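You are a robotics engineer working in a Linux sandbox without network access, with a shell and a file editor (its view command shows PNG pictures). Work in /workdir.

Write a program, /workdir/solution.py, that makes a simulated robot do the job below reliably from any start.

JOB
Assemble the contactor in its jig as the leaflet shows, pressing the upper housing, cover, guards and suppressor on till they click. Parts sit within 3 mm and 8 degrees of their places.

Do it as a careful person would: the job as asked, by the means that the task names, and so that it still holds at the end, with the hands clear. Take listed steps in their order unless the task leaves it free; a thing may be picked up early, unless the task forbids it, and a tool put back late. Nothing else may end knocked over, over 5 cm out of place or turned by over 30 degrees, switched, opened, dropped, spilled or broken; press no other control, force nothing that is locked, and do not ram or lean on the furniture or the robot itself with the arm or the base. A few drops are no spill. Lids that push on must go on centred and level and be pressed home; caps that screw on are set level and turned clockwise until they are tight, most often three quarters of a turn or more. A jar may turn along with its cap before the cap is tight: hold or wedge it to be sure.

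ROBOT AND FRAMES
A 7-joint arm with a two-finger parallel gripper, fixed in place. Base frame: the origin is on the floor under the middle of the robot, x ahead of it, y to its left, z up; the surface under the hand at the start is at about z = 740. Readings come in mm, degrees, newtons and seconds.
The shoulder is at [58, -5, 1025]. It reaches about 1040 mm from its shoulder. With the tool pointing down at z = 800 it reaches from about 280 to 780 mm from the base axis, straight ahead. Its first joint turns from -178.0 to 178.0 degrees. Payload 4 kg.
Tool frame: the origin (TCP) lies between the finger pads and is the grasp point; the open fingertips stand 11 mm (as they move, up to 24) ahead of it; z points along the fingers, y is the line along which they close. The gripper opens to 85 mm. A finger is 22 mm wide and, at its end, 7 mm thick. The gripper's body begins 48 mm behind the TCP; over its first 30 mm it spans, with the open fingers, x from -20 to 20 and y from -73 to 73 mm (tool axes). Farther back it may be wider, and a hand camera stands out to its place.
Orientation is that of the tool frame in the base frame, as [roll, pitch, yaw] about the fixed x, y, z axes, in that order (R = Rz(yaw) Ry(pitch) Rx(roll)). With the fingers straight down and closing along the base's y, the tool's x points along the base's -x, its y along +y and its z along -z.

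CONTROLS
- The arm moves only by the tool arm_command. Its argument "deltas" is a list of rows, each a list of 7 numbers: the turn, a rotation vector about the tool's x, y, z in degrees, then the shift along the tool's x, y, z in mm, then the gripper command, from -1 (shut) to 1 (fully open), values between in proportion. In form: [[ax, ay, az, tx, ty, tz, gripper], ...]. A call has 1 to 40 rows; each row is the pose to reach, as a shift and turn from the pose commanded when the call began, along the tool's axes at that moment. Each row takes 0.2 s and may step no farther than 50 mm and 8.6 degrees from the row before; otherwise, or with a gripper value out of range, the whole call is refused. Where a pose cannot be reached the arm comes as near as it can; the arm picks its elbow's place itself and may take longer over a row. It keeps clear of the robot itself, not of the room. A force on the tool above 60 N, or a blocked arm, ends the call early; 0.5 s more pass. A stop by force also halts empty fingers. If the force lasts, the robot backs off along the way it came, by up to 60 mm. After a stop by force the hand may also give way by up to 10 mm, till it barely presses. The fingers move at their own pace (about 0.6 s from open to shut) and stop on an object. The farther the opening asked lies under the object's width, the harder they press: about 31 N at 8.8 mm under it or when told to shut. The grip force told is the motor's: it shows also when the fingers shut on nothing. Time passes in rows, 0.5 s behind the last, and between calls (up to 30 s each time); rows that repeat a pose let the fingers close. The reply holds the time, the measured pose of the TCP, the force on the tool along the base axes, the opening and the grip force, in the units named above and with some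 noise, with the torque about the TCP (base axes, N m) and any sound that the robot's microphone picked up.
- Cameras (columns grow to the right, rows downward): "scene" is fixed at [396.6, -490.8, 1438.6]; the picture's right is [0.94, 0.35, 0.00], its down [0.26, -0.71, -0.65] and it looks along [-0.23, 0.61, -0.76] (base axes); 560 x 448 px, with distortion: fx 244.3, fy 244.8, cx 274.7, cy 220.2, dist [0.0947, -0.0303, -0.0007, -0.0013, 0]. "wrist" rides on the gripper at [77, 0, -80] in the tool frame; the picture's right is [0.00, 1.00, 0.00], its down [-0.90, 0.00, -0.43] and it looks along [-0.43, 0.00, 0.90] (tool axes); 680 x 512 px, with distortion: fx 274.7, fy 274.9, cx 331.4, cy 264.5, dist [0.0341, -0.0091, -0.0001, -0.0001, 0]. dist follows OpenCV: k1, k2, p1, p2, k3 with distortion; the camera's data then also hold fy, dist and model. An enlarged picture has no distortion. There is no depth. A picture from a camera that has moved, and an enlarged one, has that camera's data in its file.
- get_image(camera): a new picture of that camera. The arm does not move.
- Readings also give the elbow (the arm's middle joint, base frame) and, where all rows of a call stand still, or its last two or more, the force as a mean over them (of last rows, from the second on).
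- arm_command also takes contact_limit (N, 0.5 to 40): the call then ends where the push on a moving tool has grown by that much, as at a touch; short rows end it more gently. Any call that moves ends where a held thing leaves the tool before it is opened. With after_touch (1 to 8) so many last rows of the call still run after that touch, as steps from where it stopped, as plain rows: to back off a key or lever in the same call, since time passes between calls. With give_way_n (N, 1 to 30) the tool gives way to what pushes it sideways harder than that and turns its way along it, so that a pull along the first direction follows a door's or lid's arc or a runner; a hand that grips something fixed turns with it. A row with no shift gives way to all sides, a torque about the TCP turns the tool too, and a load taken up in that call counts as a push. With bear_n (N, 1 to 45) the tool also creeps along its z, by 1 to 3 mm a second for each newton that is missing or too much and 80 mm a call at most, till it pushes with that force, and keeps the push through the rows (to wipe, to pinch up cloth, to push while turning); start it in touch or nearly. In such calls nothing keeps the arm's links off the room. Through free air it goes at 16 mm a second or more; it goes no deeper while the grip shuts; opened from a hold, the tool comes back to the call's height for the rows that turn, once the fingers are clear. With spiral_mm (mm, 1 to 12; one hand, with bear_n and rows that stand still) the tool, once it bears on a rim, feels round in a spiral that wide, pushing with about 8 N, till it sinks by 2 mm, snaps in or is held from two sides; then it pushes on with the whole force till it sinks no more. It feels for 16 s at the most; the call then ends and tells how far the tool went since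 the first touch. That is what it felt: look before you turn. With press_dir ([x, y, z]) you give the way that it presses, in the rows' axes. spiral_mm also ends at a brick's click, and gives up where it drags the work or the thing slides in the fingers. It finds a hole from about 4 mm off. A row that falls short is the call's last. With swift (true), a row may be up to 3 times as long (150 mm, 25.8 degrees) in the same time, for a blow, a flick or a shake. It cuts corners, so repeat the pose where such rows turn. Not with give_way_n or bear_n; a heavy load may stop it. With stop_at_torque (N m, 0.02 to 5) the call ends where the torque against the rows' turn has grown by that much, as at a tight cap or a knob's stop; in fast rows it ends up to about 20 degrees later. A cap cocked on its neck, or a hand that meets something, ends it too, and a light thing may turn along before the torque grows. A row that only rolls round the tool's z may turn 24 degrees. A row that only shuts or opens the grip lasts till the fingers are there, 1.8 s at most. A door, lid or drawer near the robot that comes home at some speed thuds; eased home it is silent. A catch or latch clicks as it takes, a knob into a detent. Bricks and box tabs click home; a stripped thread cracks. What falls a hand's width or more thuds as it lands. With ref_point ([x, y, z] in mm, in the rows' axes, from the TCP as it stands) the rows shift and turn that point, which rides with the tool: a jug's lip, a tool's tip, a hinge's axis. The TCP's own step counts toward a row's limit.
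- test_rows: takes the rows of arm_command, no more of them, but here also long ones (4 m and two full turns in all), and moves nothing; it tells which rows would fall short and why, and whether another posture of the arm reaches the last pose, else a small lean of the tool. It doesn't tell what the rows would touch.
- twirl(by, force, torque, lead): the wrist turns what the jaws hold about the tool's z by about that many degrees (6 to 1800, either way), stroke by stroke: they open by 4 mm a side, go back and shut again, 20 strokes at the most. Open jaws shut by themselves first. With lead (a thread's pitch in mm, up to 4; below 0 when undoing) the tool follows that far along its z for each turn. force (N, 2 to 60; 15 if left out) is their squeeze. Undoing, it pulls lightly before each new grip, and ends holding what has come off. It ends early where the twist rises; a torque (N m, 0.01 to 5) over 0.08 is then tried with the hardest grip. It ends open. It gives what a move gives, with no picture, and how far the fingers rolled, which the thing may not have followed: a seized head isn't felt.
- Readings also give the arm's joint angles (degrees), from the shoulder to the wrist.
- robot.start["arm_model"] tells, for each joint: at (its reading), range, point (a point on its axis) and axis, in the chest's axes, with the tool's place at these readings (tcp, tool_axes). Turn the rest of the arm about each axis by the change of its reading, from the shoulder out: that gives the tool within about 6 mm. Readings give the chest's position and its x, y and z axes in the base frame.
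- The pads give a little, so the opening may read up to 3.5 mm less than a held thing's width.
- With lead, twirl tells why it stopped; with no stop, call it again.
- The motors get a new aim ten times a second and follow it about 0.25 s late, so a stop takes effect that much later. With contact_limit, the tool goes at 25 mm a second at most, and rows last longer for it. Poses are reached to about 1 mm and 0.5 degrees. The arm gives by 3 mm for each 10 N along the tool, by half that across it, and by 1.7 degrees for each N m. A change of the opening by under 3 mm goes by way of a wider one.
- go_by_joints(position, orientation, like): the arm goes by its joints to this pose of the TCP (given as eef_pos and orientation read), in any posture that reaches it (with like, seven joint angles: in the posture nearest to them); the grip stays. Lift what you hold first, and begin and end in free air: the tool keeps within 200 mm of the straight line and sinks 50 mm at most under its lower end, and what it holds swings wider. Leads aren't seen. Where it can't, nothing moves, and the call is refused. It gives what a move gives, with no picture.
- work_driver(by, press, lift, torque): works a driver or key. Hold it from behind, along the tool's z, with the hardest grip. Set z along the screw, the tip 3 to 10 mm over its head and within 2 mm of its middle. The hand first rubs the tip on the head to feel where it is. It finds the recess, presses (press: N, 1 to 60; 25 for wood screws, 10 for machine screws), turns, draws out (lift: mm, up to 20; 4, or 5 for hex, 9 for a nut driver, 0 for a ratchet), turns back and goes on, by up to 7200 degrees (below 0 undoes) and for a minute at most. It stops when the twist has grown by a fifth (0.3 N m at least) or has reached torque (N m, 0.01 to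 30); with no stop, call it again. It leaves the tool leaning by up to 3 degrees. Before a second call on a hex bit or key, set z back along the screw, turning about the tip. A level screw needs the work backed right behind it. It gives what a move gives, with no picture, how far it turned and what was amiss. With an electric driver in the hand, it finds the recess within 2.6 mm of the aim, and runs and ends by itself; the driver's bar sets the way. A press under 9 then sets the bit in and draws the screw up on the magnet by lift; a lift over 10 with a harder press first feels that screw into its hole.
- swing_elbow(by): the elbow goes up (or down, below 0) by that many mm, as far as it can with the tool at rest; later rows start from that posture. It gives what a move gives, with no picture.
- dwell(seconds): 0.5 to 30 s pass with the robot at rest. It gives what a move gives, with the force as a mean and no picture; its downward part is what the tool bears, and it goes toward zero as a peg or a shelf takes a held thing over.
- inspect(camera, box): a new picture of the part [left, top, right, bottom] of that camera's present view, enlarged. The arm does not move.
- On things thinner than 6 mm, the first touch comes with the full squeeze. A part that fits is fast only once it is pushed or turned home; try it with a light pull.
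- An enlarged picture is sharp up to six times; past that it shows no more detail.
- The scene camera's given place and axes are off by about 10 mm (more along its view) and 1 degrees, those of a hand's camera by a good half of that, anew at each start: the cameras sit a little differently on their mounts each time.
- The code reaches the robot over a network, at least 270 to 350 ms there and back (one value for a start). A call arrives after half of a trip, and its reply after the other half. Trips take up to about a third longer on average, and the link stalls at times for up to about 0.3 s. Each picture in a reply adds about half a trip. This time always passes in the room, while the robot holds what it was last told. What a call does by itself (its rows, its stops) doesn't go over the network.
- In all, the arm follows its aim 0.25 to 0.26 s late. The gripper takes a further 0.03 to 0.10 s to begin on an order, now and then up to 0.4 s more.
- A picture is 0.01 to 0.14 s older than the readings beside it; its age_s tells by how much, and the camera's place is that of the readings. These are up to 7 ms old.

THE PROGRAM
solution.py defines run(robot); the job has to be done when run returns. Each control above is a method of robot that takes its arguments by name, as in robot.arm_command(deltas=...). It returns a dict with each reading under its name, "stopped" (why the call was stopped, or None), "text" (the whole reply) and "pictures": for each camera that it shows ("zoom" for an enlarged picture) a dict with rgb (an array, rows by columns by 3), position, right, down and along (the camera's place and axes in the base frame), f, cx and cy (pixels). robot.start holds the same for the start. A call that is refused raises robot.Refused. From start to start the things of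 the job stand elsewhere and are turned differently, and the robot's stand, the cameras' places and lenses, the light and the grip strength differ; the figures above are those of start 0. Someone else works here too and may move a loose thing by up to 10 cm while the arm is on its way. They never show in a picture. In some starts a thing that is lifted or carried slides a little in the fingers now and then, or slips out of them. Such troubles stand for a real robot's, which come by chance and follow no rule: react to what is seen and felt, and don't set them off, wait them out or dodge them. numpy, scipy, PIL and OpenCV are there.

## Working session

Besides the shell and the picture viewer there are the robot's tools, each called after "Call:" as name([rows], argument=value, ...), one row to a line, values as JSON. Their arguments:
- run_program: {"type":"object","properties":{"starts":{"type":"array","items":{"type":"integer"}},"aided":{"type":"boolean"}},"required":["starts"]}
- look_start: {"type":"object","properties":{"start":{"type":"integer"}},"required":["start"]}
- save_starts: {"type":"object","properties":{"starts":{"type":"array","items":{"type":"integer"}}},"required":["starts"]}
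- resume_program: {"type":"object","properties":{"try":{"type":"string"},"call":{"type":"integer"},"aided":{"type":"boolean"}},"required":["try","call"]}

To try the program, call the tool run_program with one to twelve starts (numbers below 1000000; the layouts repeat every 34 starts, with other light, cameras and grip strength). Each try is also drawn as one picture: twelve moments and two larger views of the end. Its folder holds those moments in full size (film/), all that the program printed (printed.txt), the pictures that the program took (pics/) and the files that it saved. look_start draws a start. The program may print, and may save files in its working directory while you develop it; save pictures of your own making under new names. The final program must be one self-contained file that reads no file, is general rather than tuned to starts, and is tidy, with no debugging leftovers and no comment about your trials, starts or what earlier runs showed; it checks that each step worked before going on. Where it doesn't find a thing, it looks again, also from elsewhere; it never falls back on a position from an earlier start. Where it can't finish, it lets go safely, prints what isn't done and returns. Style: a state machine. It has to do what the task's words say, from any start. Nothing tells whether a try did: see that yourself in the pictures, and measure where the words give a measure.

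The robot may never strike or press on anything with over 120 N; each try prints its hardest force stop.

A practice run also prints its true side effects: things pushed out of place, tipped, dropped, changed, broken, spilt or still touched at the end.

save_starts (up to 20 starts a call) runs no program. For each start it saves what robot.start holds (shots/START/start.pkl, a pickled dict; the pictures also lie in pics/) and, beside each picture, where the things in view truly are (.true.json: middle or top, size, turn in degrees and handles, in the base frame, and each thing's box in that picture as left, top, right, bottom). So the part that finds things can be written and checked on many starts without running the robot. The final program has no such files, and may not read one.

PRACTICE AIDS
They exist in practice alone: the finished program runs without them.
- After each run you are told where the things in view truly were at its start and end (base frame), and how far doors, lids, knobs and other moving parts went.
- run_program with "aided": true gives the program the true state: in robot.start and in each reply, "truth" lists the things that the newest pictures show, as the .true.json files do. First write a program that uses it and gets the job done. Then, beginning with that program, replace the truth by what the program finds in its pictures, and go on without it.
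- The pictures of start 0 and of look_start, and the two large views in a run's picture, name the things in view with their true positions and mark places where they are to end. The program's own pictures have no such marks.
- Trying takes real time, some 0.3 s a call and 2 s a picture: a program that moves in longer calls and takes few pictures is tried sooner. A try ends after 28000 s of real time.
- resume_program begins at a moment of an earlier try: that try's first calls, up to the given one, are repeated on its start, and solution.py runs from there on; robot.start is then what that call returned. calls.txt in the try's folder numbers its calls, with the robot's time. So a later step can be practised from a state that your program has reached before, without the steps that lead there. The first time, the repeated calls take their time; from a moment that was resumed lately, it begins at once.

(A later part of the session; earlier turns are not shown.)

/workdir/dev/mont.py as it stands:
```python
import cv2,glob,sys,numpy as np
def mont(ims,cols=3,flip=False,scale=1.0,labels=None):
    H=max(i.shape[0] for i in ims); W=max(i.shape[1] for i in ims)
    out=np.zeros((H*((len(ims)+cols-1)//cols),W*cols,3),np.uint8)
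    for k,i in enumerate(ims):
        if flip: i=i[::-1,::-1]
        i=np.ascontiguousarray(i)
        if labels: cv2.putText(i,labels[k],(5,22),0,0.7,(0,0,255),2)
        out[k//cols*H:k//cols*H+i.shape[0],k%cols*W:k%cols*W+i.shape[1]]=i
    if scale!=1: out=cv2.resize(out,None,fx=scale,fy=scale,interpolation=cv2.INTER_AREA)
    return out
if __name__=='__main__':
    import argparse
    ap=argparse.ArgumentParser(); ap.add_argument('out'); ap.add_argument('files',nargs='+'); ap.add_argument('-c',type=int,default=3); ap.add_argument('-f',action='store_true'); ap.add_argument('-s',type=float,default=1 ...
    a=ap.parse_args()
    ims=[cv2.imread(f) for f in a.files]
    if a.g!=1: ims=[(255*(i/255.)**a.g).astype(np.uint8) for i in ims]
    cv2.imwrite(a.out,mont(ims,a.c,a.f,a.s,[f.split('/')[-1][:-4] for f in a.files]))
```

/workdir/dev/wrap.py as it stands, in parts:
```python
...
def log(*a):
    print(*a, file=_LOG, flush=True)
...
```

```bash
cd /workdir && cat > dev/show.sh <<'E'
#!/bin/bash
# show.sh run from to  : compact log between patterns
sed -n "/$2/,/$3/p" /workdir/runs/$1/log.txt | grep -v inspect | sed "s/  */ /g; s/\[ /[/g; s/{'contact_limit': \([0-9.]*\)}/c\1/; s/{'bear_n': \([0-9.]*\)}/b\1/; s/-0\. /0 /g; s/\. / /g; s/\.\]/]/g; s/ *\]/]/g; s/stopped in row \([0-9]*\): the force on the tool changed.*/TOUCH/" | cut -c1-${4:-190}
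E
chmod +x dev/show.sh; dev/show.sh 016_start0 'INSERT step 3' 'zzz'
```

```text
== INSERT step 3 spring (423s)
 150 t327 arm1 part [0.82 -0.49 23.63] r[0.3 0.1 -0.1] F [-0.5, -0.3, 0.0] w 30.9 
 151 t328 arm1 part [-0.68 -0.05 21.84] r[-0.3 -0.1 0.4] F [0.2, 0.9, -0.4] w 30.9 
 152 t331 arm8 c4 part [0.35 -0.37 5.83] r[0.3 0.1 -0.2] F [0.2, -0.7, -0.3] w 30.9 
 153 t332 arm1 part [-0.1 -0.05 6.13] r[-0.3 0 -0.1] F [1.4, -0.1, -0.5] w 30.9 
 154 t334 arm4 c5 part [0.39 0.09 1.23] r[-0.2 0 -0.1] F [-0.2, -0.7, 0.6] w 30.9 TOUCH
 155 t352 arm2 {'bear_n': 8, 'spiral_mm': 2.5} part [-1.87 -0.09 0.84] r[-0.6 -0.1 -1.1] F [1.7, 0.0, 7.4] w 30.9 the tool went since the first touch: [-0.1, -2.4, -0.3]
== RELEASE step 3 spring (482s)
 157 t354 arm1 part [-1.61 0.47 0.94] r[-0.5 0 -0.1] F [0.4, -0.5, 4.6] w 30.9 
 159 t357 arm1 part [-1.45 1.32 0.84] r[-0.4 -0.1 -0.1] F [1.6, 0.0, 2.8] w 30.9 
 161 t359 arm1 part [-1.6 1.77 0.84] r[-0.3 0 -0.1] F [1.7, 0.6, 1.7] w 30.9 
 163 t362 arm1 part [-1.89 2.27 0.94] r[-0.1 0 -0.1] F [0.4, 0.6, 0.5] w 30.9 
 164 t363 arm1 [2.65 -1.96 70.52] r[179.9 -1.5 -179.5] F [0.0, -0.3, -0.3] w 36.7 
 165 t364 arm2 [2.65 -1.56 92.12] r[179.8 -1.5 -179.5] F [0.3, -0.1, 0.8] w 36.7 
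== CHECK step 3 spring (502s)
 166 t366 arm1 [2.05 -1.06 116.82] r[179.9 -1.5 -179.4] F [-0.6, 0.4, 0.8] w 85.1 
seated spring 0.87 off [-0.48 0.61 0.01] r[0 0 -0.1] in jig [0.35 -0.22 42.09] r[0 -0.3 -179.6] truth-est [-1.74 -1.87 0.63] yaw 16.4 tilt 0
== CHOOSE step 4 carrier (506s)
== MEASURE step 4 carrier (507s)
 169 t370 arm5 [-150.49 -61.52 83.22] r[179.9 -0.1 166.7] F [0.1, -0.3, -0.5] w 34.4 
relocated carrier 0.68 [534.38 324.15 740.34] r[0 0 167.1] moved [0.33 0.17 0.05] truth-est [-0.38 -0.15 0.16] yaw -0.1 tilt 0
== PICK step 4 carrier (512s)
plan close x w20 ahead [0 0 -1] cam [0 -1 -0] tip [0 0 18.04] open 34 final True gap 0.0 cost 2.2
 172 t373 arm1 [-150.99 -60.71 83.22] r[179.9 -0.1 166.8] F [-0.2, -0.8, 0.1] w 34.4 
 173 t377 arm13 c4 [-150.59 -59.72 59.52] r[179.9 -0.1 167.3] F [-1.2, 0.2, -0.4] w 34.4 
 174 t380 arm9 c4 [-150.99 -60.31 41.62] r[-179.7 0.1 167.3] F [0.2, -1.0, -0.4] w 34.4 
 175 t381 arm1 [-150.99 -60.31 41.72] r[-179.7 0.1 167.3] F [-0.2, -0.5, -0.1] w 20.1 
 176 t382 arm3 part [151.31 59.55 -23.23] r[0.3 -0.3 77] F [0.2, 0.2, -0.7] w 20.1 
== AIM step 4 carrier (521s)
 177 t386 arm15 part [-0.23 1.21 18.67] r[0 0.2 -0.5] F [0.8, 0.2, -1.0] w 20.1 
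held True slid [0 0.09 0.04] [-0.15 -0.05 0.11] grade 0.78 (was 0.77) truth-est [0.08 -0.21 0] yaw 0.1 tilt 0
host moved [-0.33 0.11 0.01] r[0 0 0.2] seat [0.38 0.02 47.89] r[0 -0.3 -179.6]
== INSERT step 4 carrier (530s)
 180 t390 arm1 part [0.2 0.1 19.53] r[-0.2 -0.3 -0.2] F [0.1, -0.5, -0.3] w 20.1 
 181 t392 arm5 c4 part [0.36 -0.38 11.03] r[0.1 0.1 0.2] F [0.4, 0.1, -1.5] w 20.1 
 182 t393 arm1 part [-0.23 0.82 10.23] r[0.1 0.1 0.2] F [0.0, -1.1, -0.5] w 20.1 
 183 t394 arm1 part [0.35 -1.18 10.22] r[0.1 0.1 -0.3] F [-0.4, -0.3, -1.2] w 20.1 
 184 t395 arm1 part [0.59 1.1 10.83] r[-0.2 -0.6 -0.3] F [0.1, -0.2, -0.5] w 20.1 
 185 t396 arm1 part [-0.54 -0.47 9.63] r[0.1 0.1 0.3] F [-0.1, -1.1, -2.2] w 20.1 
 186 t397 arm1 part [0.57 0.12 10.52] r[0.1 0.1 0.3] F [-0.1, -0.8, -1.0] w 20.1 
 187 t400 arm7 c5 part [0.42 -0.08 1.22] r[0.1 0.1 0.2] F [-1.0, -0.7, 3.2] w 20.1 
 188 t417 arm2 {'bear_n': 8, 'spiral_mm': 2.5} part [-0.77 -0.46 0.93] r[0.1 -0.2 0.8] F [-2.2, 2.1, 6.6] w 20.1 the tool went since the first touch: [0.3, -1.2, -0.1]
== RELEASE step 4 carrier (566s)
 190 t419 arm1 part [-0.84 -0.53 1.03] r[-0.4 -0.1 0] F [1.1, 3.3, 3.1] w 20.1 
 192 t422 arm1 part [-0.94 -0.38 1.03] r[-0.2 -0.1 0] F [0.2, 3.0, 3.0] w 20.1 
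 194 t424 arm1 part [-0.91 -0.46 1.03] r[-0.3 0 0] F [-0.5, 3.0, 1.0] w 20.1 
 196 t427 arm1 part [-0.84 -0.36 1.13] r[-0.3 -0.1 0] F [1.4, 2.9, 0.2] w 20.1 
 197 t428 arm1 [2.85 0.14 90.52] r[-179.7 0.2 90.6] F [0.6, -0.3, -0.1] w 26.5 
 198 t430 arm3 [2.85 -0.16 117.82] r[-179.7 0.2 90.6] F [0.2, 0.4, 0.0] w 26.5 
== CHECK step 4 carrier (587s)
 199 t431 arm1 [1.95 -1.06 143.42] r[-179.6 0.1 90.6] F [0.5, 0.0, 0.1] w 84.7 
seated carrier 0.75 off [-0.72 0.37 0.19] r[0.1 0.1 0.1] in jig [1.1 -0.35 48.08] r[0.1 -0.2 -179.5] truth-est [0.37 -0.1 0.14] yaw 0.3 tilt 0
== CHOOSE step 5 upper housing (592s)
== MEASURE step 5 upper housing (592s)
 202 t437 arm13 [-113.88 -143.3 76.82] r[179.8 0.1 179.7] F [0.7, -0.6, 0.1] w 67.8 
relocated upper housing 0.68 [446.8 288.05 740.04] r[0 0.1 85.8] moved [-2.52 0.18 -0.22] truth-est [0.2 -0.08 -0.04] yaw 0.2 tilt 0
== PICK step 5 upper housing (597s)
plan close y w54 ahead [0 0 -1] cam [1 0 -0] tip [0 0 18.2] open 68 final True gap 0.0 cost 2.5
 205 t441 arm1 [-115.79 -148.89 76.72] r[179.9 0.1 176] F [-1.1, -0.1, 1.0] w 67.8 
 206 t444 arm11 c4 [-115.38 -147.4 54.72] r[179.9 0.1 175.6] F [-0.2, 1.5, -0.4] w 67.8 
 207 t447 arm9 c4 [-115.19 -148 38.12] r[180 0.1 175.6] F [-0.3, 0.3, -0.2] w 67.8 
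 208 t449 arm1 [-115.29 -147.7 39.02] r[-179.9 0.2 175.6] F [-0.5, -0.6, 2.3] w 54.1 
 209 t450 arm3 part [116.65 147.07 -19.16] r[0 0.3 -4.8] F [0.6, 0.1, -0.1] w 54.1 
== AIM step 5 upper housing (609s)
 210 t453 arm9 part [0.93 -1.65 48.16] r[0 -0.1 0.3] F [-0.5, 0.2, -0.7] w 54.1 
held True slid [-0.35 0.05 0.9] [-0.23 0.17 -0.06] grade 0.78 (was 0.69) truth-est [0.59 0.58 -0.64] yaw 0.1 tilt 1
host moved [0.42 -0.06 -0.01] r[0 0 -0.1] seat [-0.06 0.08 43.89] r[0 -0.3 -179.7]
== INSERT step 5 upper housing (619s)
 213 t456 arm1 part [0.35 0.87 46.37] r[0.2 0.4 -0.1] F [-0.3, 0.0, -0.6] w 54.1 
 214 t457 arm1 c4 part [-0.2 0.1 47.57] r[-0.2 -0.4 -0.2] F [0.3, -0.4, -0.7] w 54.1 
 215 t459 arm1 part [0.45 0.2 47.27] r[0.1 0.1 0.2] F [-0.3, 0.1, -0.3] w 54.1 
 216 t465 arm25 c5 part [-0.51 -0.11 1.88] r[0.2 0.3 0.2] F [0.9, -1.0, -0.8] w 54.1 heard: snap | TOUCH
== PRESS step 5 upper housing (639s)
 217 t467 arm5 b15 part [-0.31 -0.41 1.77] r[0.2 0.3 0.1] F [-4.5, -2.1, 15.4] w 54.1 
 218 t468 arm5 b28 part [-0.21 -0.51 1.67] r[0.2 0.3 0] F [-8.8, -3.6, 28.3] w 54.1 
 219 t470 arm5 b42 part [-0.01 -0.61 1.57] r[0.2 0.3 0] F [-13.0, -6.4, 42.0] w 54.1 
== RELEASE step 5 upper housing (652s)
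 221 t473 arm2 part [0.06 -0.48 1.67] r[0.1 0.2 0] F [-4.1, -1.8, 21.0] w 54.1 
 223 t476 arm1 part [0.03 -0.42 1.77] r[-0.1 0.1 0] F [1.0, -0.4, 12.0] w 54.1 
 225 t478 arm1 part [-0.17 -0.22 1.87] r[-0.1 0.1 0.1] F [1.2, 1.1, 6.1] w 54.1 
 227 t481 arm1 part [-0.27 0.15 1.87] r[0 0.1 0.2] F [0.6, -0.3, 4.5] w 54.1 
 228 t483 arm1 [-0.15 -0.26 83.42] r[-179.7 0.1 -179.5] F [0.2, 1.0, -3.6] w 59.9 
 229 t484 arm3 [-0.15 0.64 112.92] r[-179.7 0 -179.5] F [-0.8, -0.7, -3.6] w 59.9 
== CHECK step 5 upper housing (682s)
 230 t486 arm1 [-0.35 1.64 139.22] r[-179.7 0 -179.5] F [0.2, 0.2, -0.4] w 85.0 
seated upper housing 0.17 off [1.76 0.36 -0.12] r[0 0.1 0.4] in jig [-1.82 -0.29 43.77] r[-0.1 -0.2 -179.3] truth-est [-143.64 -19.01 -35.05] yaw 15.2 tilt 90
```

```bash
cd /workdir/runs/016_start0 && ls film | tr '\n' ' '; ls pics/*.png | tail -3; ls o02*; sed -n 214,232p calls.txt | cut -c1-250; python ../../dev/mont.py ../../pics/m.png o0212_held.jpg $(ls pics/*zoom.png | tail -1) -c 2 -s 0.9
```

```text
00_0s.png 01_23s.png 02_46s.png 03_70s.png 04_94s.png 05_145s.png 06_183s.png 07_216s.png 08_284s.png 09_332s.png 10_417s.png 11_488s.png pics/239_zoom.png
pics/248_zoom.png
pics/269_zoom.png
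o0204_measure.jpg
o0212_held.jpg
214 457.4 s arm_command
215 458.6 s arm_command
216 464.7 s arm_command
217 466.6 s arm_command
218 468.5 s arm_command
219 470.4 s arm_command
220 471.8 s dwell
221 473.1 s arm_command
222 474.5 s dwell
223 475.6 s arm_command
224 477.0 s dwell
225 478.2 s arm_command
226 479.8 s dwell
227 480.9 s arm_command
228 482.6 s arm_command
229 484.1 s arm_command
230 485.8 s arm_command
231 487.1 s dwell
232 487.5 s inspect
```

View /workdir/runs/016_start0/film.png

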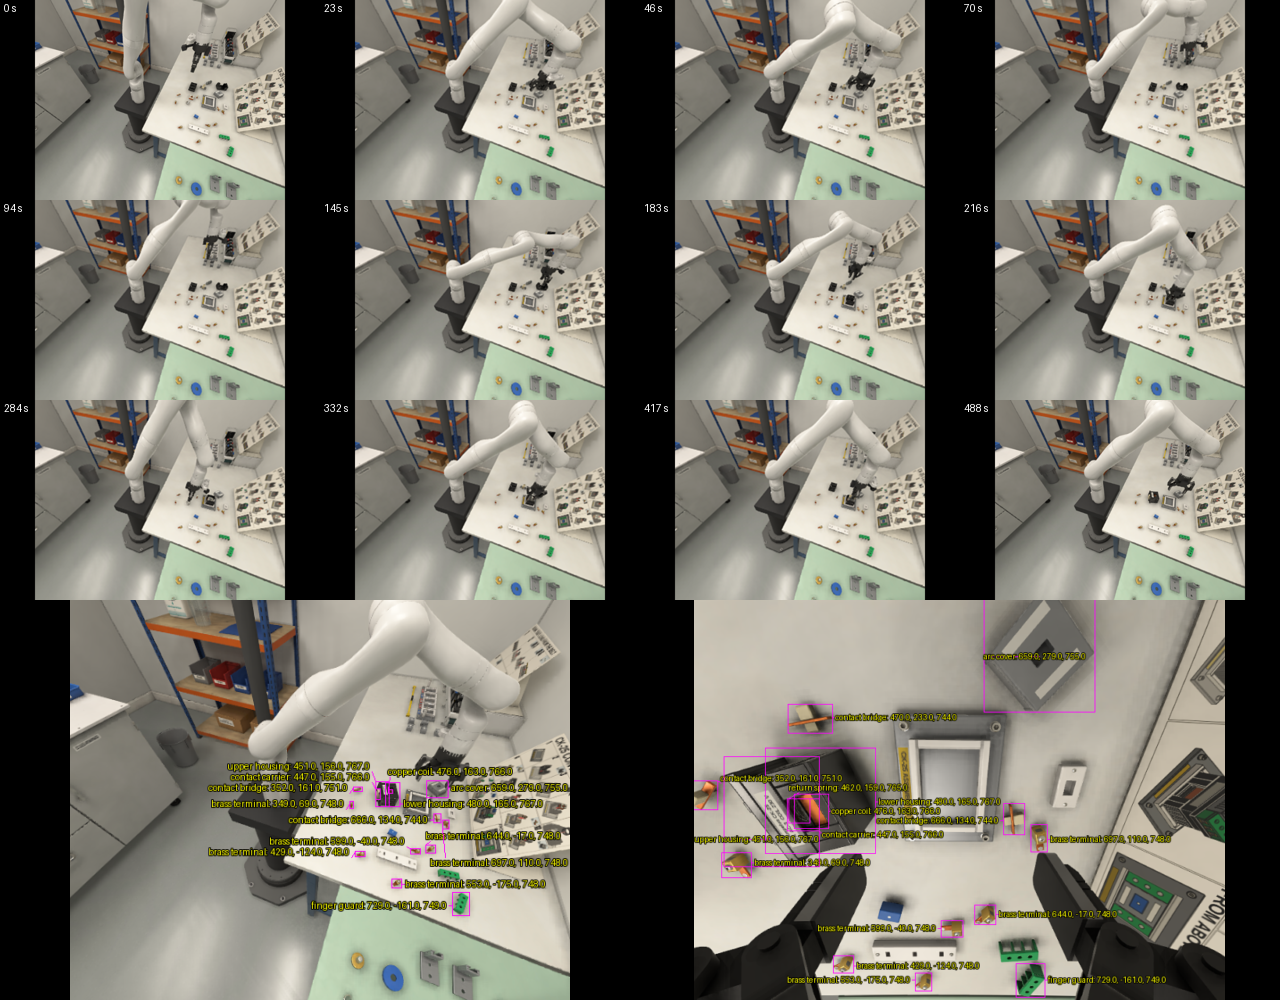

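```bash
cd /workdir && cat > solution.py <<'E'
def run(robot):
    def show(tag,r): print(tag,r['eef_pos'],r.get('mean force',r['wrist_force']),r['wrist_torque'],r['gripper_width'],r['grip_force'],[l for l in r['text'].split('\n') if 'heard' in l],r['stopped'])
    show('start',robot.dwell(seconds=1))
    for w in (60,63.5,67,71,76):
        show('open %g'%w,robot.arm_command(deltas=[[0,0,0,0,0,0,w/42.5-1]]))
        show('  dwell',robot.dwell(seconds=1))
        if w in (60,76): robot.inspect(camera='wrist',box=[161,180,501,436])
E
```

```text
(no output)
```

Call:
resume_program(try="016_start0", call=227)

```text
start 0: the program ran to its end; ended at 489 s after 13 calls; force stops 0; side effects: none; picture: runs/017_start0/film.png
truly, at the start (base frame, mm): lower housing middle [681.0, 383.0, 763.0], turned -169.0 degrees; magnet core middle [575.0, 402.0, 755.0], turned 48.0 degrees; copper coil middle [459.0, 169.0, 751.0], turned 175.0 degrees; return spring middle [442.0, 103.0, 747.0], turned 30.0 degrees; contact carrier middle [534.0, 324.0, 757.0], turned -13.0 degrees; brass terminal middle [349.0, 69.0, 748.0], turned 99.0 degrees; brass terminal middle [429.0, -124.0, 748.0], turned 33.0 degrees; brass terminal middle [599.0, -40.0, 748.0], turned 5.0 degrees; brass terminal middle [644.0, -17.0, 748.0], turned 52.0 degrees; brass terminal middle [697.0, 110.0, 748.0], turned 106.0 degrees; brass terminal middle [553.0, -175.0, 748.0], turned 49.0 degrees; contact bridge middle [502.0, 196.0, 751.0], turned 82.0 degrees; contact bridge middle [352.0, 161.0, 751.0], turned 45.0 degrees; contact bridge middle [666.0, 134.0, 744.0], turned 102.0 degrees; upper housing middle [447.0, 288.0, 758.0], turned 86.0 degrees; arc cover middle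 [659.0, 279.0, 755.0], turned -132.0 degrees
truly, at the end (base frame, mm): lower housing middle [595.0, 173.0, 773.0], turned -90.0 degrees; contact carrier middle [595.0, 173.0, 805.0], turned -90.0 degrees; brass terminal middle [349.0, 69.0, 748.0], turned 99.0 degrees; brass terminal middle [429.0, -124.0, 748.0], turned 33.0 degrees; brass terminal middle [599.0, -40.0, 748.0], turned 5.0 degrees; brass terminal middle [644.0, -17.0, 748.0], turned 52.0 degrees; brass terminal middle [697.0, 110.0, 748.0], turned 106.0 degrees; brass terminal middle [553.0, -175.0, 748.0], turned 49.0 degrees; contact bridge middle [502.0, 196.0, 751.0], turned 82.0 degrees; contact bridge middle [352.0, 161.0, 751.0], turned 45.0 degrees; contact bridge middle [666.0, 134.0, 744.0], turned 102.0 degrees; upper housing middle [595.0, 173.0, 804.0], turned 90.0 degrees; arc cover middle [659.0, 279.0, 755.0], turned -132.0 degrees; finger guard middle [729.0, -161.0, 749.0], turned -18.0 degrees; finger guard middle [700.0, -86.0, 749.0], turned -83.0 degrees; surge suppressor middle [519.0, -2.0, 750.0], turned -16.0 degrees
start [594.7, 177.0, 822.3] [0.09, 2.63, -4.68] [0.24, 0.0, -0.08] 53.9 30.0 [] None
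open 60 [595.0, 177.0, 821.5] [0.19, 0.07, -0.83] [0.0, 0.01, 0.03] 60.2 0.1 [] None
  dwell [595.1, 176.7, 821.2] [0.22, 0.0, -0.13] [-0.01, 0.05, -0.02] 60.2 0.1 [] None
open 63.5 [595.1, 176.8, 821.2] [0.0, -0.14, 0.01] [0.0, -0.02, 0.03] 64.1 0.2 [] None
  dwell [595.1, 176.8, 821.2] [0.09, 0.09, -0.19] [0.01, -0.01, 0.0] 64.1 0.0 [] None
open 67 [595.1, 176.8, 821.2] [0.1, -0.11, 0.09] [-0.03, 0.01, 0.03] 67.2 0.0 [] None
  dwell [595.1, 176.8, 821.2] [-0.07, -0.02, -0.06] [-0.01, 0.0, -0.01] 67.2 0.2 [] None
open 71 [595.1, 176.8, 821.2] [-0.23, 0.1, 0.15] [-0.01, 0.01, 0.0] 71.3 0.0 [] None
  dwell [595.1, 176.8, 821.2] [-0.12, 0.22, -0.09] [0.01, 0.04, 0.01] 71.3 0.1 [] None
open 76 [595.1, 176.8, 821.2] [-0.04, 0.02, -0.3] [-0.01, -0.02, -0.02] 76.2 0.0 [] None
  dwell [595.1, 176.8, 821.2] [-0.05, -0.07, -0.13] [-0.01, 0.02, 0.01] 76.2 0.1 [] None
```

```bash
cd /workdir && wc -l src/*.py && cat src/1_head.py src/2_shapes.py
```

```text
   86 src/1_head.py
  258 src/2_shapes.py
  340 src/3_vision.py
  145 src/4_bench.py
  325 src/5_plan.py
  115 src/6_arm.py
  298 src/7_job.py
 1567 total
"""Assemble the CK-25 contactor in its jig, in the order of the leaflet.

Every part is known by a small model of blocks. The hand camera is calibrated on the jig, and
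parts are found and measured by fitting the edges of their models to its pictures. A planner picks
grasps that are free both where a part lies and where it goes, and sets a part down in between if
it has to be righted or brought nearer. A state machine (class Job) takes each part from the
table to its seat and checks every step by sight and by touch.

Lengths are in mm, angles in degrees, forces in newtons. Poses are 4 x 4 matrices.
"""
import enum
import functools
import itertools
import math
from dataclasses import dataclass

import cv2
import numpy as np
from numpy.lib.stride_tricks import sliding_window_view
from scipy.optimize import least_squares
from scipy.spatial import ConvexHull
from scipy.spatial.transform import Rotation


# ---------------------------------------------------------------- poses

def pose(xyz=(0, 0, 0), rx=0, ry=0, rz=0):
    T = np.eye(4)
    T[:3, :3] = Rotation.from_euler('xyz', [rx, ry, rz], degrees=True).as_matrix()
    T[:3, 3] = xyz
    return T


def inv(T):
    out = np.eye(4)
    out[:3, :3] = T[:3, :3].T
    out[:3, 3] = -T[:3, :3].T @ T[:3, 3]
    return out


def apply(T, points):
    return np.asarray(points, float) @ T[:3, :3].T + T[:3, 3]


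def shifted(T, by):
    out = T.copy()
    out[:3, 3] += by
    return out


def twisted(T, twist, about):
    """T shifted by twist[:3] and turned by the rotation vector twist[3:] (radians) about a point."""
    out = np.eye(4)
    out[:3, :3] = Rotation.from_rotvec(twist[3:]).as_matrix()
    out[:3, 3] = about + twist[:3] - out[:3, :3] @ about
    return out @ T


def turn_between(A, B):
    """The rotation vector, in the outer frame, that takes the axes of A to those of B."""
    return Rotation.from_matrix(B[:3, :3] @ A[:3, :3].T).as_rotvec(degrees=True)


def norm(v):
    return float(np.linalg.norm(v))


def unit(v):
    return v / np.maximum(np.linalg.norm(v, axis=-1, keepdims=True), 1e-9)


def wrap(angle):
    return (angle + 180) % 360 - 180


def heading(v):
    return math.degrees(math.atan2(v[1], v[0]))


def lean(axis):
    """The angle between a unit vector and the vertical line."""
    return math.degrees(math.acos(min(1.0, abs(axis[2]))))


UP = np.array([0.0, 0.0, 1.0])


# ---------------------------------------------------------------- models of the things

BLACK, GREY, WHITE, CREAM, COPPER, BRASS, GREEN, BLUE, PLAIN = range(9)
FACES = ((0, 2, 3, 1), (4, 5, 7, 6), (0, 1, 5, 4), (2, 6, 7, 3), (0, 4, 6, 2), (1, 3, 7, 5))


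def span(size):
    return size if isinstance(size, tuple) else (-size, size)


def spans(size):
    """A half width gives one span about the middle; a list [from, to] gives it and its mirror image."""
    return [tuple(size), (-size[1], -size[0])] if isinstance(size, list) else [span(size)]


def blocks(x, y, z, colour, bevel=0.4, taper=(0, 0), funnel=False):
    """Blocks as (eight corners, colour, bevel). taper draws the top face in; funnel: on the inner side only."""
    def drawn_in(ends, by):
        inner = [not funnel or abs(end) < abs(other) for end, other in (ends, ends[::-1])]
        return ends, (ends[0] + by * inner[0], ends[1] - by * inner[1])

    out = []
    for xs, ys in itertools.product(spans(x), spans(y)):
        levels = zip(drawn_in(xs, taper[0]), drawn_in(ys, taper[1]), z)
        out.append((np.array([(a, b, c) for xs, ys, c in levels for b in ys for a in xs], float), colour, bevel))
    return out


def patches(x, y, z, colour=PLAIN):
    """Level rectangles (labels, mouths of pockets) as (outline, colour)."""
    return [(np.array([(a, c, z), (b, c, z), (b, d, z), (a, d, z)], float), colour)
            for (a, b), (c, d) in itertools.product(spans(x), spans(y))]


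def disc(x, y, z, radius, colour=PLAIN):
    a = np.linspace(0, 2 * math.pi, 12, endpoint=False)
    radius *= 1.025
    return [(np.c_[x + radius * np.cos(a), y + radius * np.sin(a), np.full(12, z)], colour)]


def stations(a, b, pitch, margin=0.0):
    """Evenly spread points on the line from a to b; with no margin, its ends are among them."""
    length = norm(b - a)
    if margin == 0:
        return np.linspace(a, b, math.ceil(length / pitch) + 1)
    if length <= 2 * margin:
        return (a + b)[None] / 2
    n = max(1, round((length - 2 * margin) / pitch))
    return a + (margin + (np.arange(n) + 0.5) / n * (length - 2 * margin))[:, None] * (b - a) / length


class Shape:
    """A thing as convex blocks, flat marks and wire, with sample points on its edges and faces."""

    def __init__(self, solids, marks=(), wire=None, see_through=False):
        self.corners = np.array([s[0] for s in solids])
        self.bounds = np.array([self.corners.min((0, 1)), self.corners.max((0, 1))])
        self.middle = self.bounds.mean(0)
        self.radius = norm(self.bounds[1] - self.middle)
        self.see_through = see_through
        quads = self.corners[:, FACES]
        self.normals = unit(np.cross(quads[:, :, 2] - quads[:, :, 0], quads[:, :, 3] - quads[:, :, 1]))
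        self.offsets = (self.normals * quads[:, :, 0]).sum(-1)
        self.pitch = float(np.clip(self.radius / 16, 1.0, 6.0))
        self.skin = np.concatenate([self._grid(q, float(np.clip(self.radius / 20, 1.5, 7)), 0)
                                    for q in quads.reshape(-1, 4, 3)])
        self.skin = self.skin[~self.contains(self.skin, -0.3)]
        self._sample_edges([] if see_through else solids, marks, wire)
        self._sample_faces([] if see_through else solids, marks)

    @staticmethod
    def _grid(quad, pitch, margin):
        near, far = stations(quad[0], quad[1], pitch, margin), stations(quad[3], quad[2], pitch, margin)
        far = far[np.linspace(0, len(far) - 1, len(near)).round().astype(int)]
        return np.concatenate([stations(a, b, pitch, margin) for a, b in zip(near, far)])

    def _sample_edges(self, solids, marks, wire):
        rows = []                       # point, direction, both faces' normals, bevel, wire radius
        for (corners, _, bevel), normals in zip(solids, self.normals):
            for f, g in itertools.combinations(range(6), 2):
                ends = corners[sorted(set(FACES[f]) & set(FACES[g]))]
                if len(ends) == 2 and norm(ends[1] - ends[0]) > 2.2:
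                    rows += [(*p, *unit(ends[1] - ends[0]), *normals[f], *normals[g], bevel, 0)
                             for p in stations(*ends, self.pitch, 0.8)
                             if not self.contains(p + 0.3 * np.array([normals[f], normals[g]])
                                                  - 0.1 * (normals[f] + normals[g])).any()]
        for outline, _ in marks:
            normal = unit(np.cross(outline[1] - outline[0], outline[2] - outline[1]))
            for a, b in zip(outline, np.roll(outline, -1, 0)):
                rows += [(*p, *unit(b - a), *normal, *normal, 0, 0) for p in stations(a, b, self.pitch, 0.5)]
        if wire is not None:
            line, radius = wire
            rows += [(*(a + b) / 2, *unit(b - a), *UP, *UP, 0, side * radius)
                     for a, b in zip(line, line[1:]) for side in (-1, 1)]
        rows = np.array(rows).reshape(-1, 14)
        self.edge, self.along, self.face_a, self.face_b = np.split(rows[:, :12], 4, 1)
        self.bevel, self.wire = rows[:, 12], rows[:, 13]

    def _sample_faces(self, solids, marks):
        rows = np.array([(*p, *normal, colour)
                         for (corners, colour, _), normals in zip(solids, self.normals)
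                         for face, normal in zip(FACES, normals)
                         for p in self._grid(corners[list(face)], 1.6 * self.pitch, 0.5)]).reshape(-1, 7)
        for outline, colour in marks:
            low, high = outline.min(0), outline.max(0)
            rows[np.all((rows[:, :3] > low - 0.8) & (rows[:, :3] < high + 0.8), 1), 6] = PLAIN
            inset = np.minimum((high - low) / 2 - 0.1, 0.8)
            rows[np.all((rows[:, :3] > low + inset) & (rows[:, :3] < high - inset), 1), 6] = colour
        rows = rows[(rows[:, 6] != PLAIN) & ~self.contains(rows[:, :3] + 0.3 * rows[:, 3:6])]
        self.spot, self.spot_normal, self.spot_colour = rows[:, :3], rows[:, 3:6], rows[:, 6].astype(int)

    def contains(self, points, margin=0.0):
        depth = np.einsum('kfi,ni->nkf', self.normals, points) - self.offsets
        return (depth.max(2) < margin).any(1)

    def hides(self, points, eye, margin=0.0):
        """Which of the points the blocks hide from the eye (all in the shape's own frame)."""
        if self.see_through or not len(points):
            return np.zeros(len(points), bool)
        planes = self.normals.transpose(1, 0, 2).reshape(-1, 3).astype(np.float32)
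        offsets = (self.offsets.T.reshape(-1) + margin).astype(np.float32)
        start = (planes @ points.T.astype(np.float32) - offsets[:, None]).reshape(6, -1, len(points))
        rate = (planes @ eye.astype(np.float32) - offsets).reshape(6, -1, 1) - start
        cut = -start / np.where(np.abs(rate) < 1e-6, 1e-6, rate)
        enter = np.where(rate < -1e-6, cut, 0).max(0)
        leave = np.where(rate >= -1e-6, cut, 1).min(0)
        return (np.maximum(enter, 0) < np.minimum(leave, 1)).any(0)


def helix(radius, bottom, top, turns, pitch):
    """The middle line of a spring's wire; the turns at its ends lie flat."""
    t = np.linspace(0, turns, int(turns * 36))
    z = np.clip((bottom + top) / 2 + pitch * (t - turns / 2), bottom, top)
    return np.c_[radius * np.cos(2 * math.pi * t), radius * np.sin(2 * math.pi * t), z]


POLES = (-15.0, 0.0, 15.0)

JIG = Shape(blocks(65, 49.6, (0, 10), GREY, 0.6) + blocks(46.5, [27.5, 35.5], (10, 17), WHITE, 0)
            + blocks(46.5, [27.5, 35.5], (17, 20), WHITE, 0, (0, 2.4), True)
            + blocks([38.5, 46.5], 27.5, (10, 17), WHITE, 0)
            + blocks([38.5, 46.5], 27.5, (17, 20), WHITE, 0, (2.4, 0), True),
            patches(38, (-47.5, -38.5), 10, BRASS))
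LONG_RACK = Shape(blocks(16, 62, (0, 10), WHITE), [m for y in (-40, 0, 40) for m in patches(5.5, (y - 3, y + 3), 10)])
SHORT_RACK = Shape(blocks(22, 12.2, (0, 8), WHITE), patches(7.7, 4.7, 8))
LEAFLET = Shape(blocks(210, (0, 196), (0, 270), PLAIN, 0, (0, 192), True))
FINGER = Shape(blocks(11, (0, 7), (-37.5, 0), PLAIN) + blocks(8, (7, 13), (-45, -7.5), PLAIN)
               + blocks(14, (0, 33), (-75, -37.5), PLAIN))
LOWER = Shape(blocks(38, 27, (0, 3), BLACK) + blocks([26.5, 38], 27, (3, 34), BLACK)
              + blocks([15, 26.5], [23.5, 27], (3, 34), BLACK) + blocks(15, [23.5, 27], (3, 12.5), BLACK)
              + blocks([26.5, 34], 23, (34, 46), BLACK, 2) + blocks([19.5, 26.5], [8.5, 12.5], (3, 44), BLACK, 1.5))
CORE = Shape(blocks(26, 8, (0, 10), GREY, 0.2) + blocks([18, 26], 8, (10, 29), GREY, 0.1)
             + blocks(7, 8, (10, 29), GREY, 0.1) + blocks([18, 26], 8, (29, 30), GREY, 0, (1.1, 1.2))
             + blocks(7, 8, (29, 30), GREY, 0, (1.1, 1.2)))
COIL = Shape(blocks(17, 19, (0, 2), WHITE) + blocks(16, 18, (2, 17), COPPER, 1) + blocks(17, 19, (17, 19), WHITE)
             + blocks([9, 13.4], 2, (19, 22.8), WHITE, 1) + blocks(2, [9.2, 13.4], (19, 22.8), WHITE, 1),
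             patches(7.5, 8.5, 19))
SPRING = Shape(blocks(15.5, 5, (0, 14), PLAIN) + blocks(5, 15.5, (0, 14), PLAIN)
               + blocks(11.7, 11.7, (0, 14), PLAIN), wire=(helix(14.6, 0.9, 13.1, 4.5, 3.7), 0.8), see_through=True)
CARRIER = Shape(blocks([18, 26], 8, (0, 8), GREY, 0.8) + blocks(7, 8, (0, 8), GREY, 0.8) + blocks(26, 8, (8, 16), GREY)
                + blocks(10, 21, (16, 24), CREAM, 0) + blocks(10, 21, (24, 33), CREAM, 0, (2.3, 2)),
                [m for y in POLES for m in patches(5.3, (y - 2.8, y + 2.8), 33)])
UPPER = Shape(blocks(38, 27, (0, 21), BLACK) + blocks(45, 27, (21, 30), BLACK, 0.7)
              + blocks([12, 22], [20, 24], (30, 36), BLACK, 1.3),
              [m for y in POLES for m in patches([27.6, 42.4], (y - 5.9, y + 5.9), 30)] + patches(10.8, 21.8, 30))
TERMINAL = Shape(blocks((2, 14), 4.5, (0, 1), BRASS, 0, (-1, -1)) + blocks((1, 15), 5.5, (1, 17), BRASS, 0.3)
                 + blocks((-15, 1), 4, (6.3, 9), COPPER), disc(8, 0, 17.3, 4) + disc(-11.7, 0, 9.4, 2.7))
BRIDGE = Shape(blocks(5, 2.5, (0, 8), CREAM, 0.6) + blocks(18, 4, (8, 10.4), COPPER)
               + blocks(6, 4, (10.4, 22), CREAM, 0.9))
COVER = Shape(blocks(25, [24.3, 27], (0, 22), GREY) + blocks([22, 25], 24.3, (4, 22), GREY)
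              + blocks(25, 27, (22, 30), GREY, 0.8),
              patches(18, [15, 22], 30, WHITE) + patches(7.3, 4.3, 30))
GUARD = Shape(blocks(9.5, [23, 27], (0, 15), GREEN, 0.6) + blocks(9.5, [6.3, 8.7], (2, 15), GREEN)
              + blocks(9.5, 27, (15, 19), GREEN, 0.7), [m for y in POLES for m in disc(0, y, 19, 3.3)])
SUPPRESSOR = Shape(blocks(7, 4, (0, 5), PLAIN) + blocks(14, 9, (5, 20), BLUE, 1), disc(0, 0, 20.2, 2))


class Kind:
    """A kind of part: its model, its telling colour, and in how many turns about z it is the same."""

    def __init__(self, name, shape, colour, folds=2):
        self.name, self.shape, self.colour = name, shape, colour
        self.twins = [pose(rz=360 / folds * k) for k in range(folds)]
        if shape.see_through:
            self.twins += [T @ pose((0, 0, shape.bounds[1, 2]), rx=180) for T in self.twins]
        self.axes = [np.arange(low + 0.5, high) for low, high in np.round(shape.bounds.T * 2) / 2]
        self.filled = np.array([shape.contains(np.array(list(itertools.product([x], *self.axes[1:]))))
                                for x in self.axes[0]]).reshape([len(a) for a in self.axes])
        self.centre = np.array([a[i].mean() for a, i in zip(self.axes, np.nonzero(self.filled))])
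        self.rests = self._rests()
        top = (shape.spot_colour == colour) & (shape.spot_normal[:, 2] > 0.9)
        self.colour_area = max(60, top.sum() * (1.6 * shape.pitch) ** 2)

    def _rests(self):
        """The poses in which the part can lie on a level surface; the first one is upright."""
        corners, rests = self.shape.corners.reshape(-1, 3), []
        for down in sorted(ConvexHull(corners).equations[:, :3], key=lambda n: n[2]):
            T = np.eye(4)
            T[:3, :3] = Rotation.align_vectors([-UP], [down])[0].as_matrix()
            T[:3, 3] = -np.r_[apply(T, self.centre)[:2], apply(T, corners)[:, 2].min()]
            foot = apply(T, corners)[apply(T, corners)[:, 2] < 0.05, :2]
            footing = -ConvexHull(foot).equations[:, 2].max() / apply(T, self.centre)[2]
            if footing > 0.09 and not (rests and self.rest_of(T, rests)[1] < 12):
                rests.append(T)
        return rests

    def rest_of(self, T, rests=None):
        """The number of the rest that a pose is nearest to, and by how many degrees it is tilted from it."""
        likeness = [max(T[2, :3] @ (rest @ twin)[2, :3] for twin in self.twins) for rest in rests or self.rests]
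        return int(np.argmax(likeness)), math.degrees(math.acos(min(1.0, max(likeness))))

    def turns(self, step, rest=0):
        """The turns about the vertical that it takes to try every look of the part."""
        alike = rest == 0 and len(self.twins) > 1
        return [pose(rz=a) for a in np.arange(0, 180 if alike else 360, 60 if self.shape.see_through else step)]


KINDS = {kind.name: kind for kind in (
    Kind('lower housing', LOWER, BLACK), Kind('core', CORE, GREY), Kind('coil', COIL, COPPER),
    Kind('spring', SPRING, PLAIN, 12), Kind('carrier', CARRIER, CREAM), Kind('upper housing', UPPER, BLACK),
    Kind('terminal', TERMINAL, COPPER, 1), Kind('bridge', BRIDGE, COPPER), Kind('cover', COVER, GREY),
    Kind('guard', GUARD, GREEN), Kind('suppressor', SUPPRESSOR, BLUE))}


@dataclass(eq=False)
class Thing:
    """A part as last seen."""
    kind: Kind
    pose: np.ndarray
    score: float = 0.0

    @property
    def middle(self):
        return apply(self.pose, self.kind.shape.middle)

    @property
    def body(self):
        return self.kind.shape, self.pose

    def overlaps(self, other):
        """Whether two sightings claim the same room."""
        if norm(self.middle - other.middle) > self.kind.shape.radius + other.kind.shape.radius:
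            return False
        for a, b in ((self, other), (other, self)):
            points = apply(inv(b.pose) @ a.pose, a.kind.shape.skin[::8])
            if np.mean(np.all((points > b.kind.shape.bounds[0] - 1) & (points < b.kind.shape.bounds[1] + 1), 1)) > 0.25:
                return True
        return False


def fingertip(opening):
    """How far the fingertips stand ahead of the TCP."""
    return math.sqrt(57.15 ** 2 - (opening / 2 - 5.5) ** 2) - 32.9


def fingers(tool, opening):
    return [(FINGER, tool @ pose(rz=side) @ pose((0, opening / 2, fingertip(opening)))) for side in (0, 180)]
```

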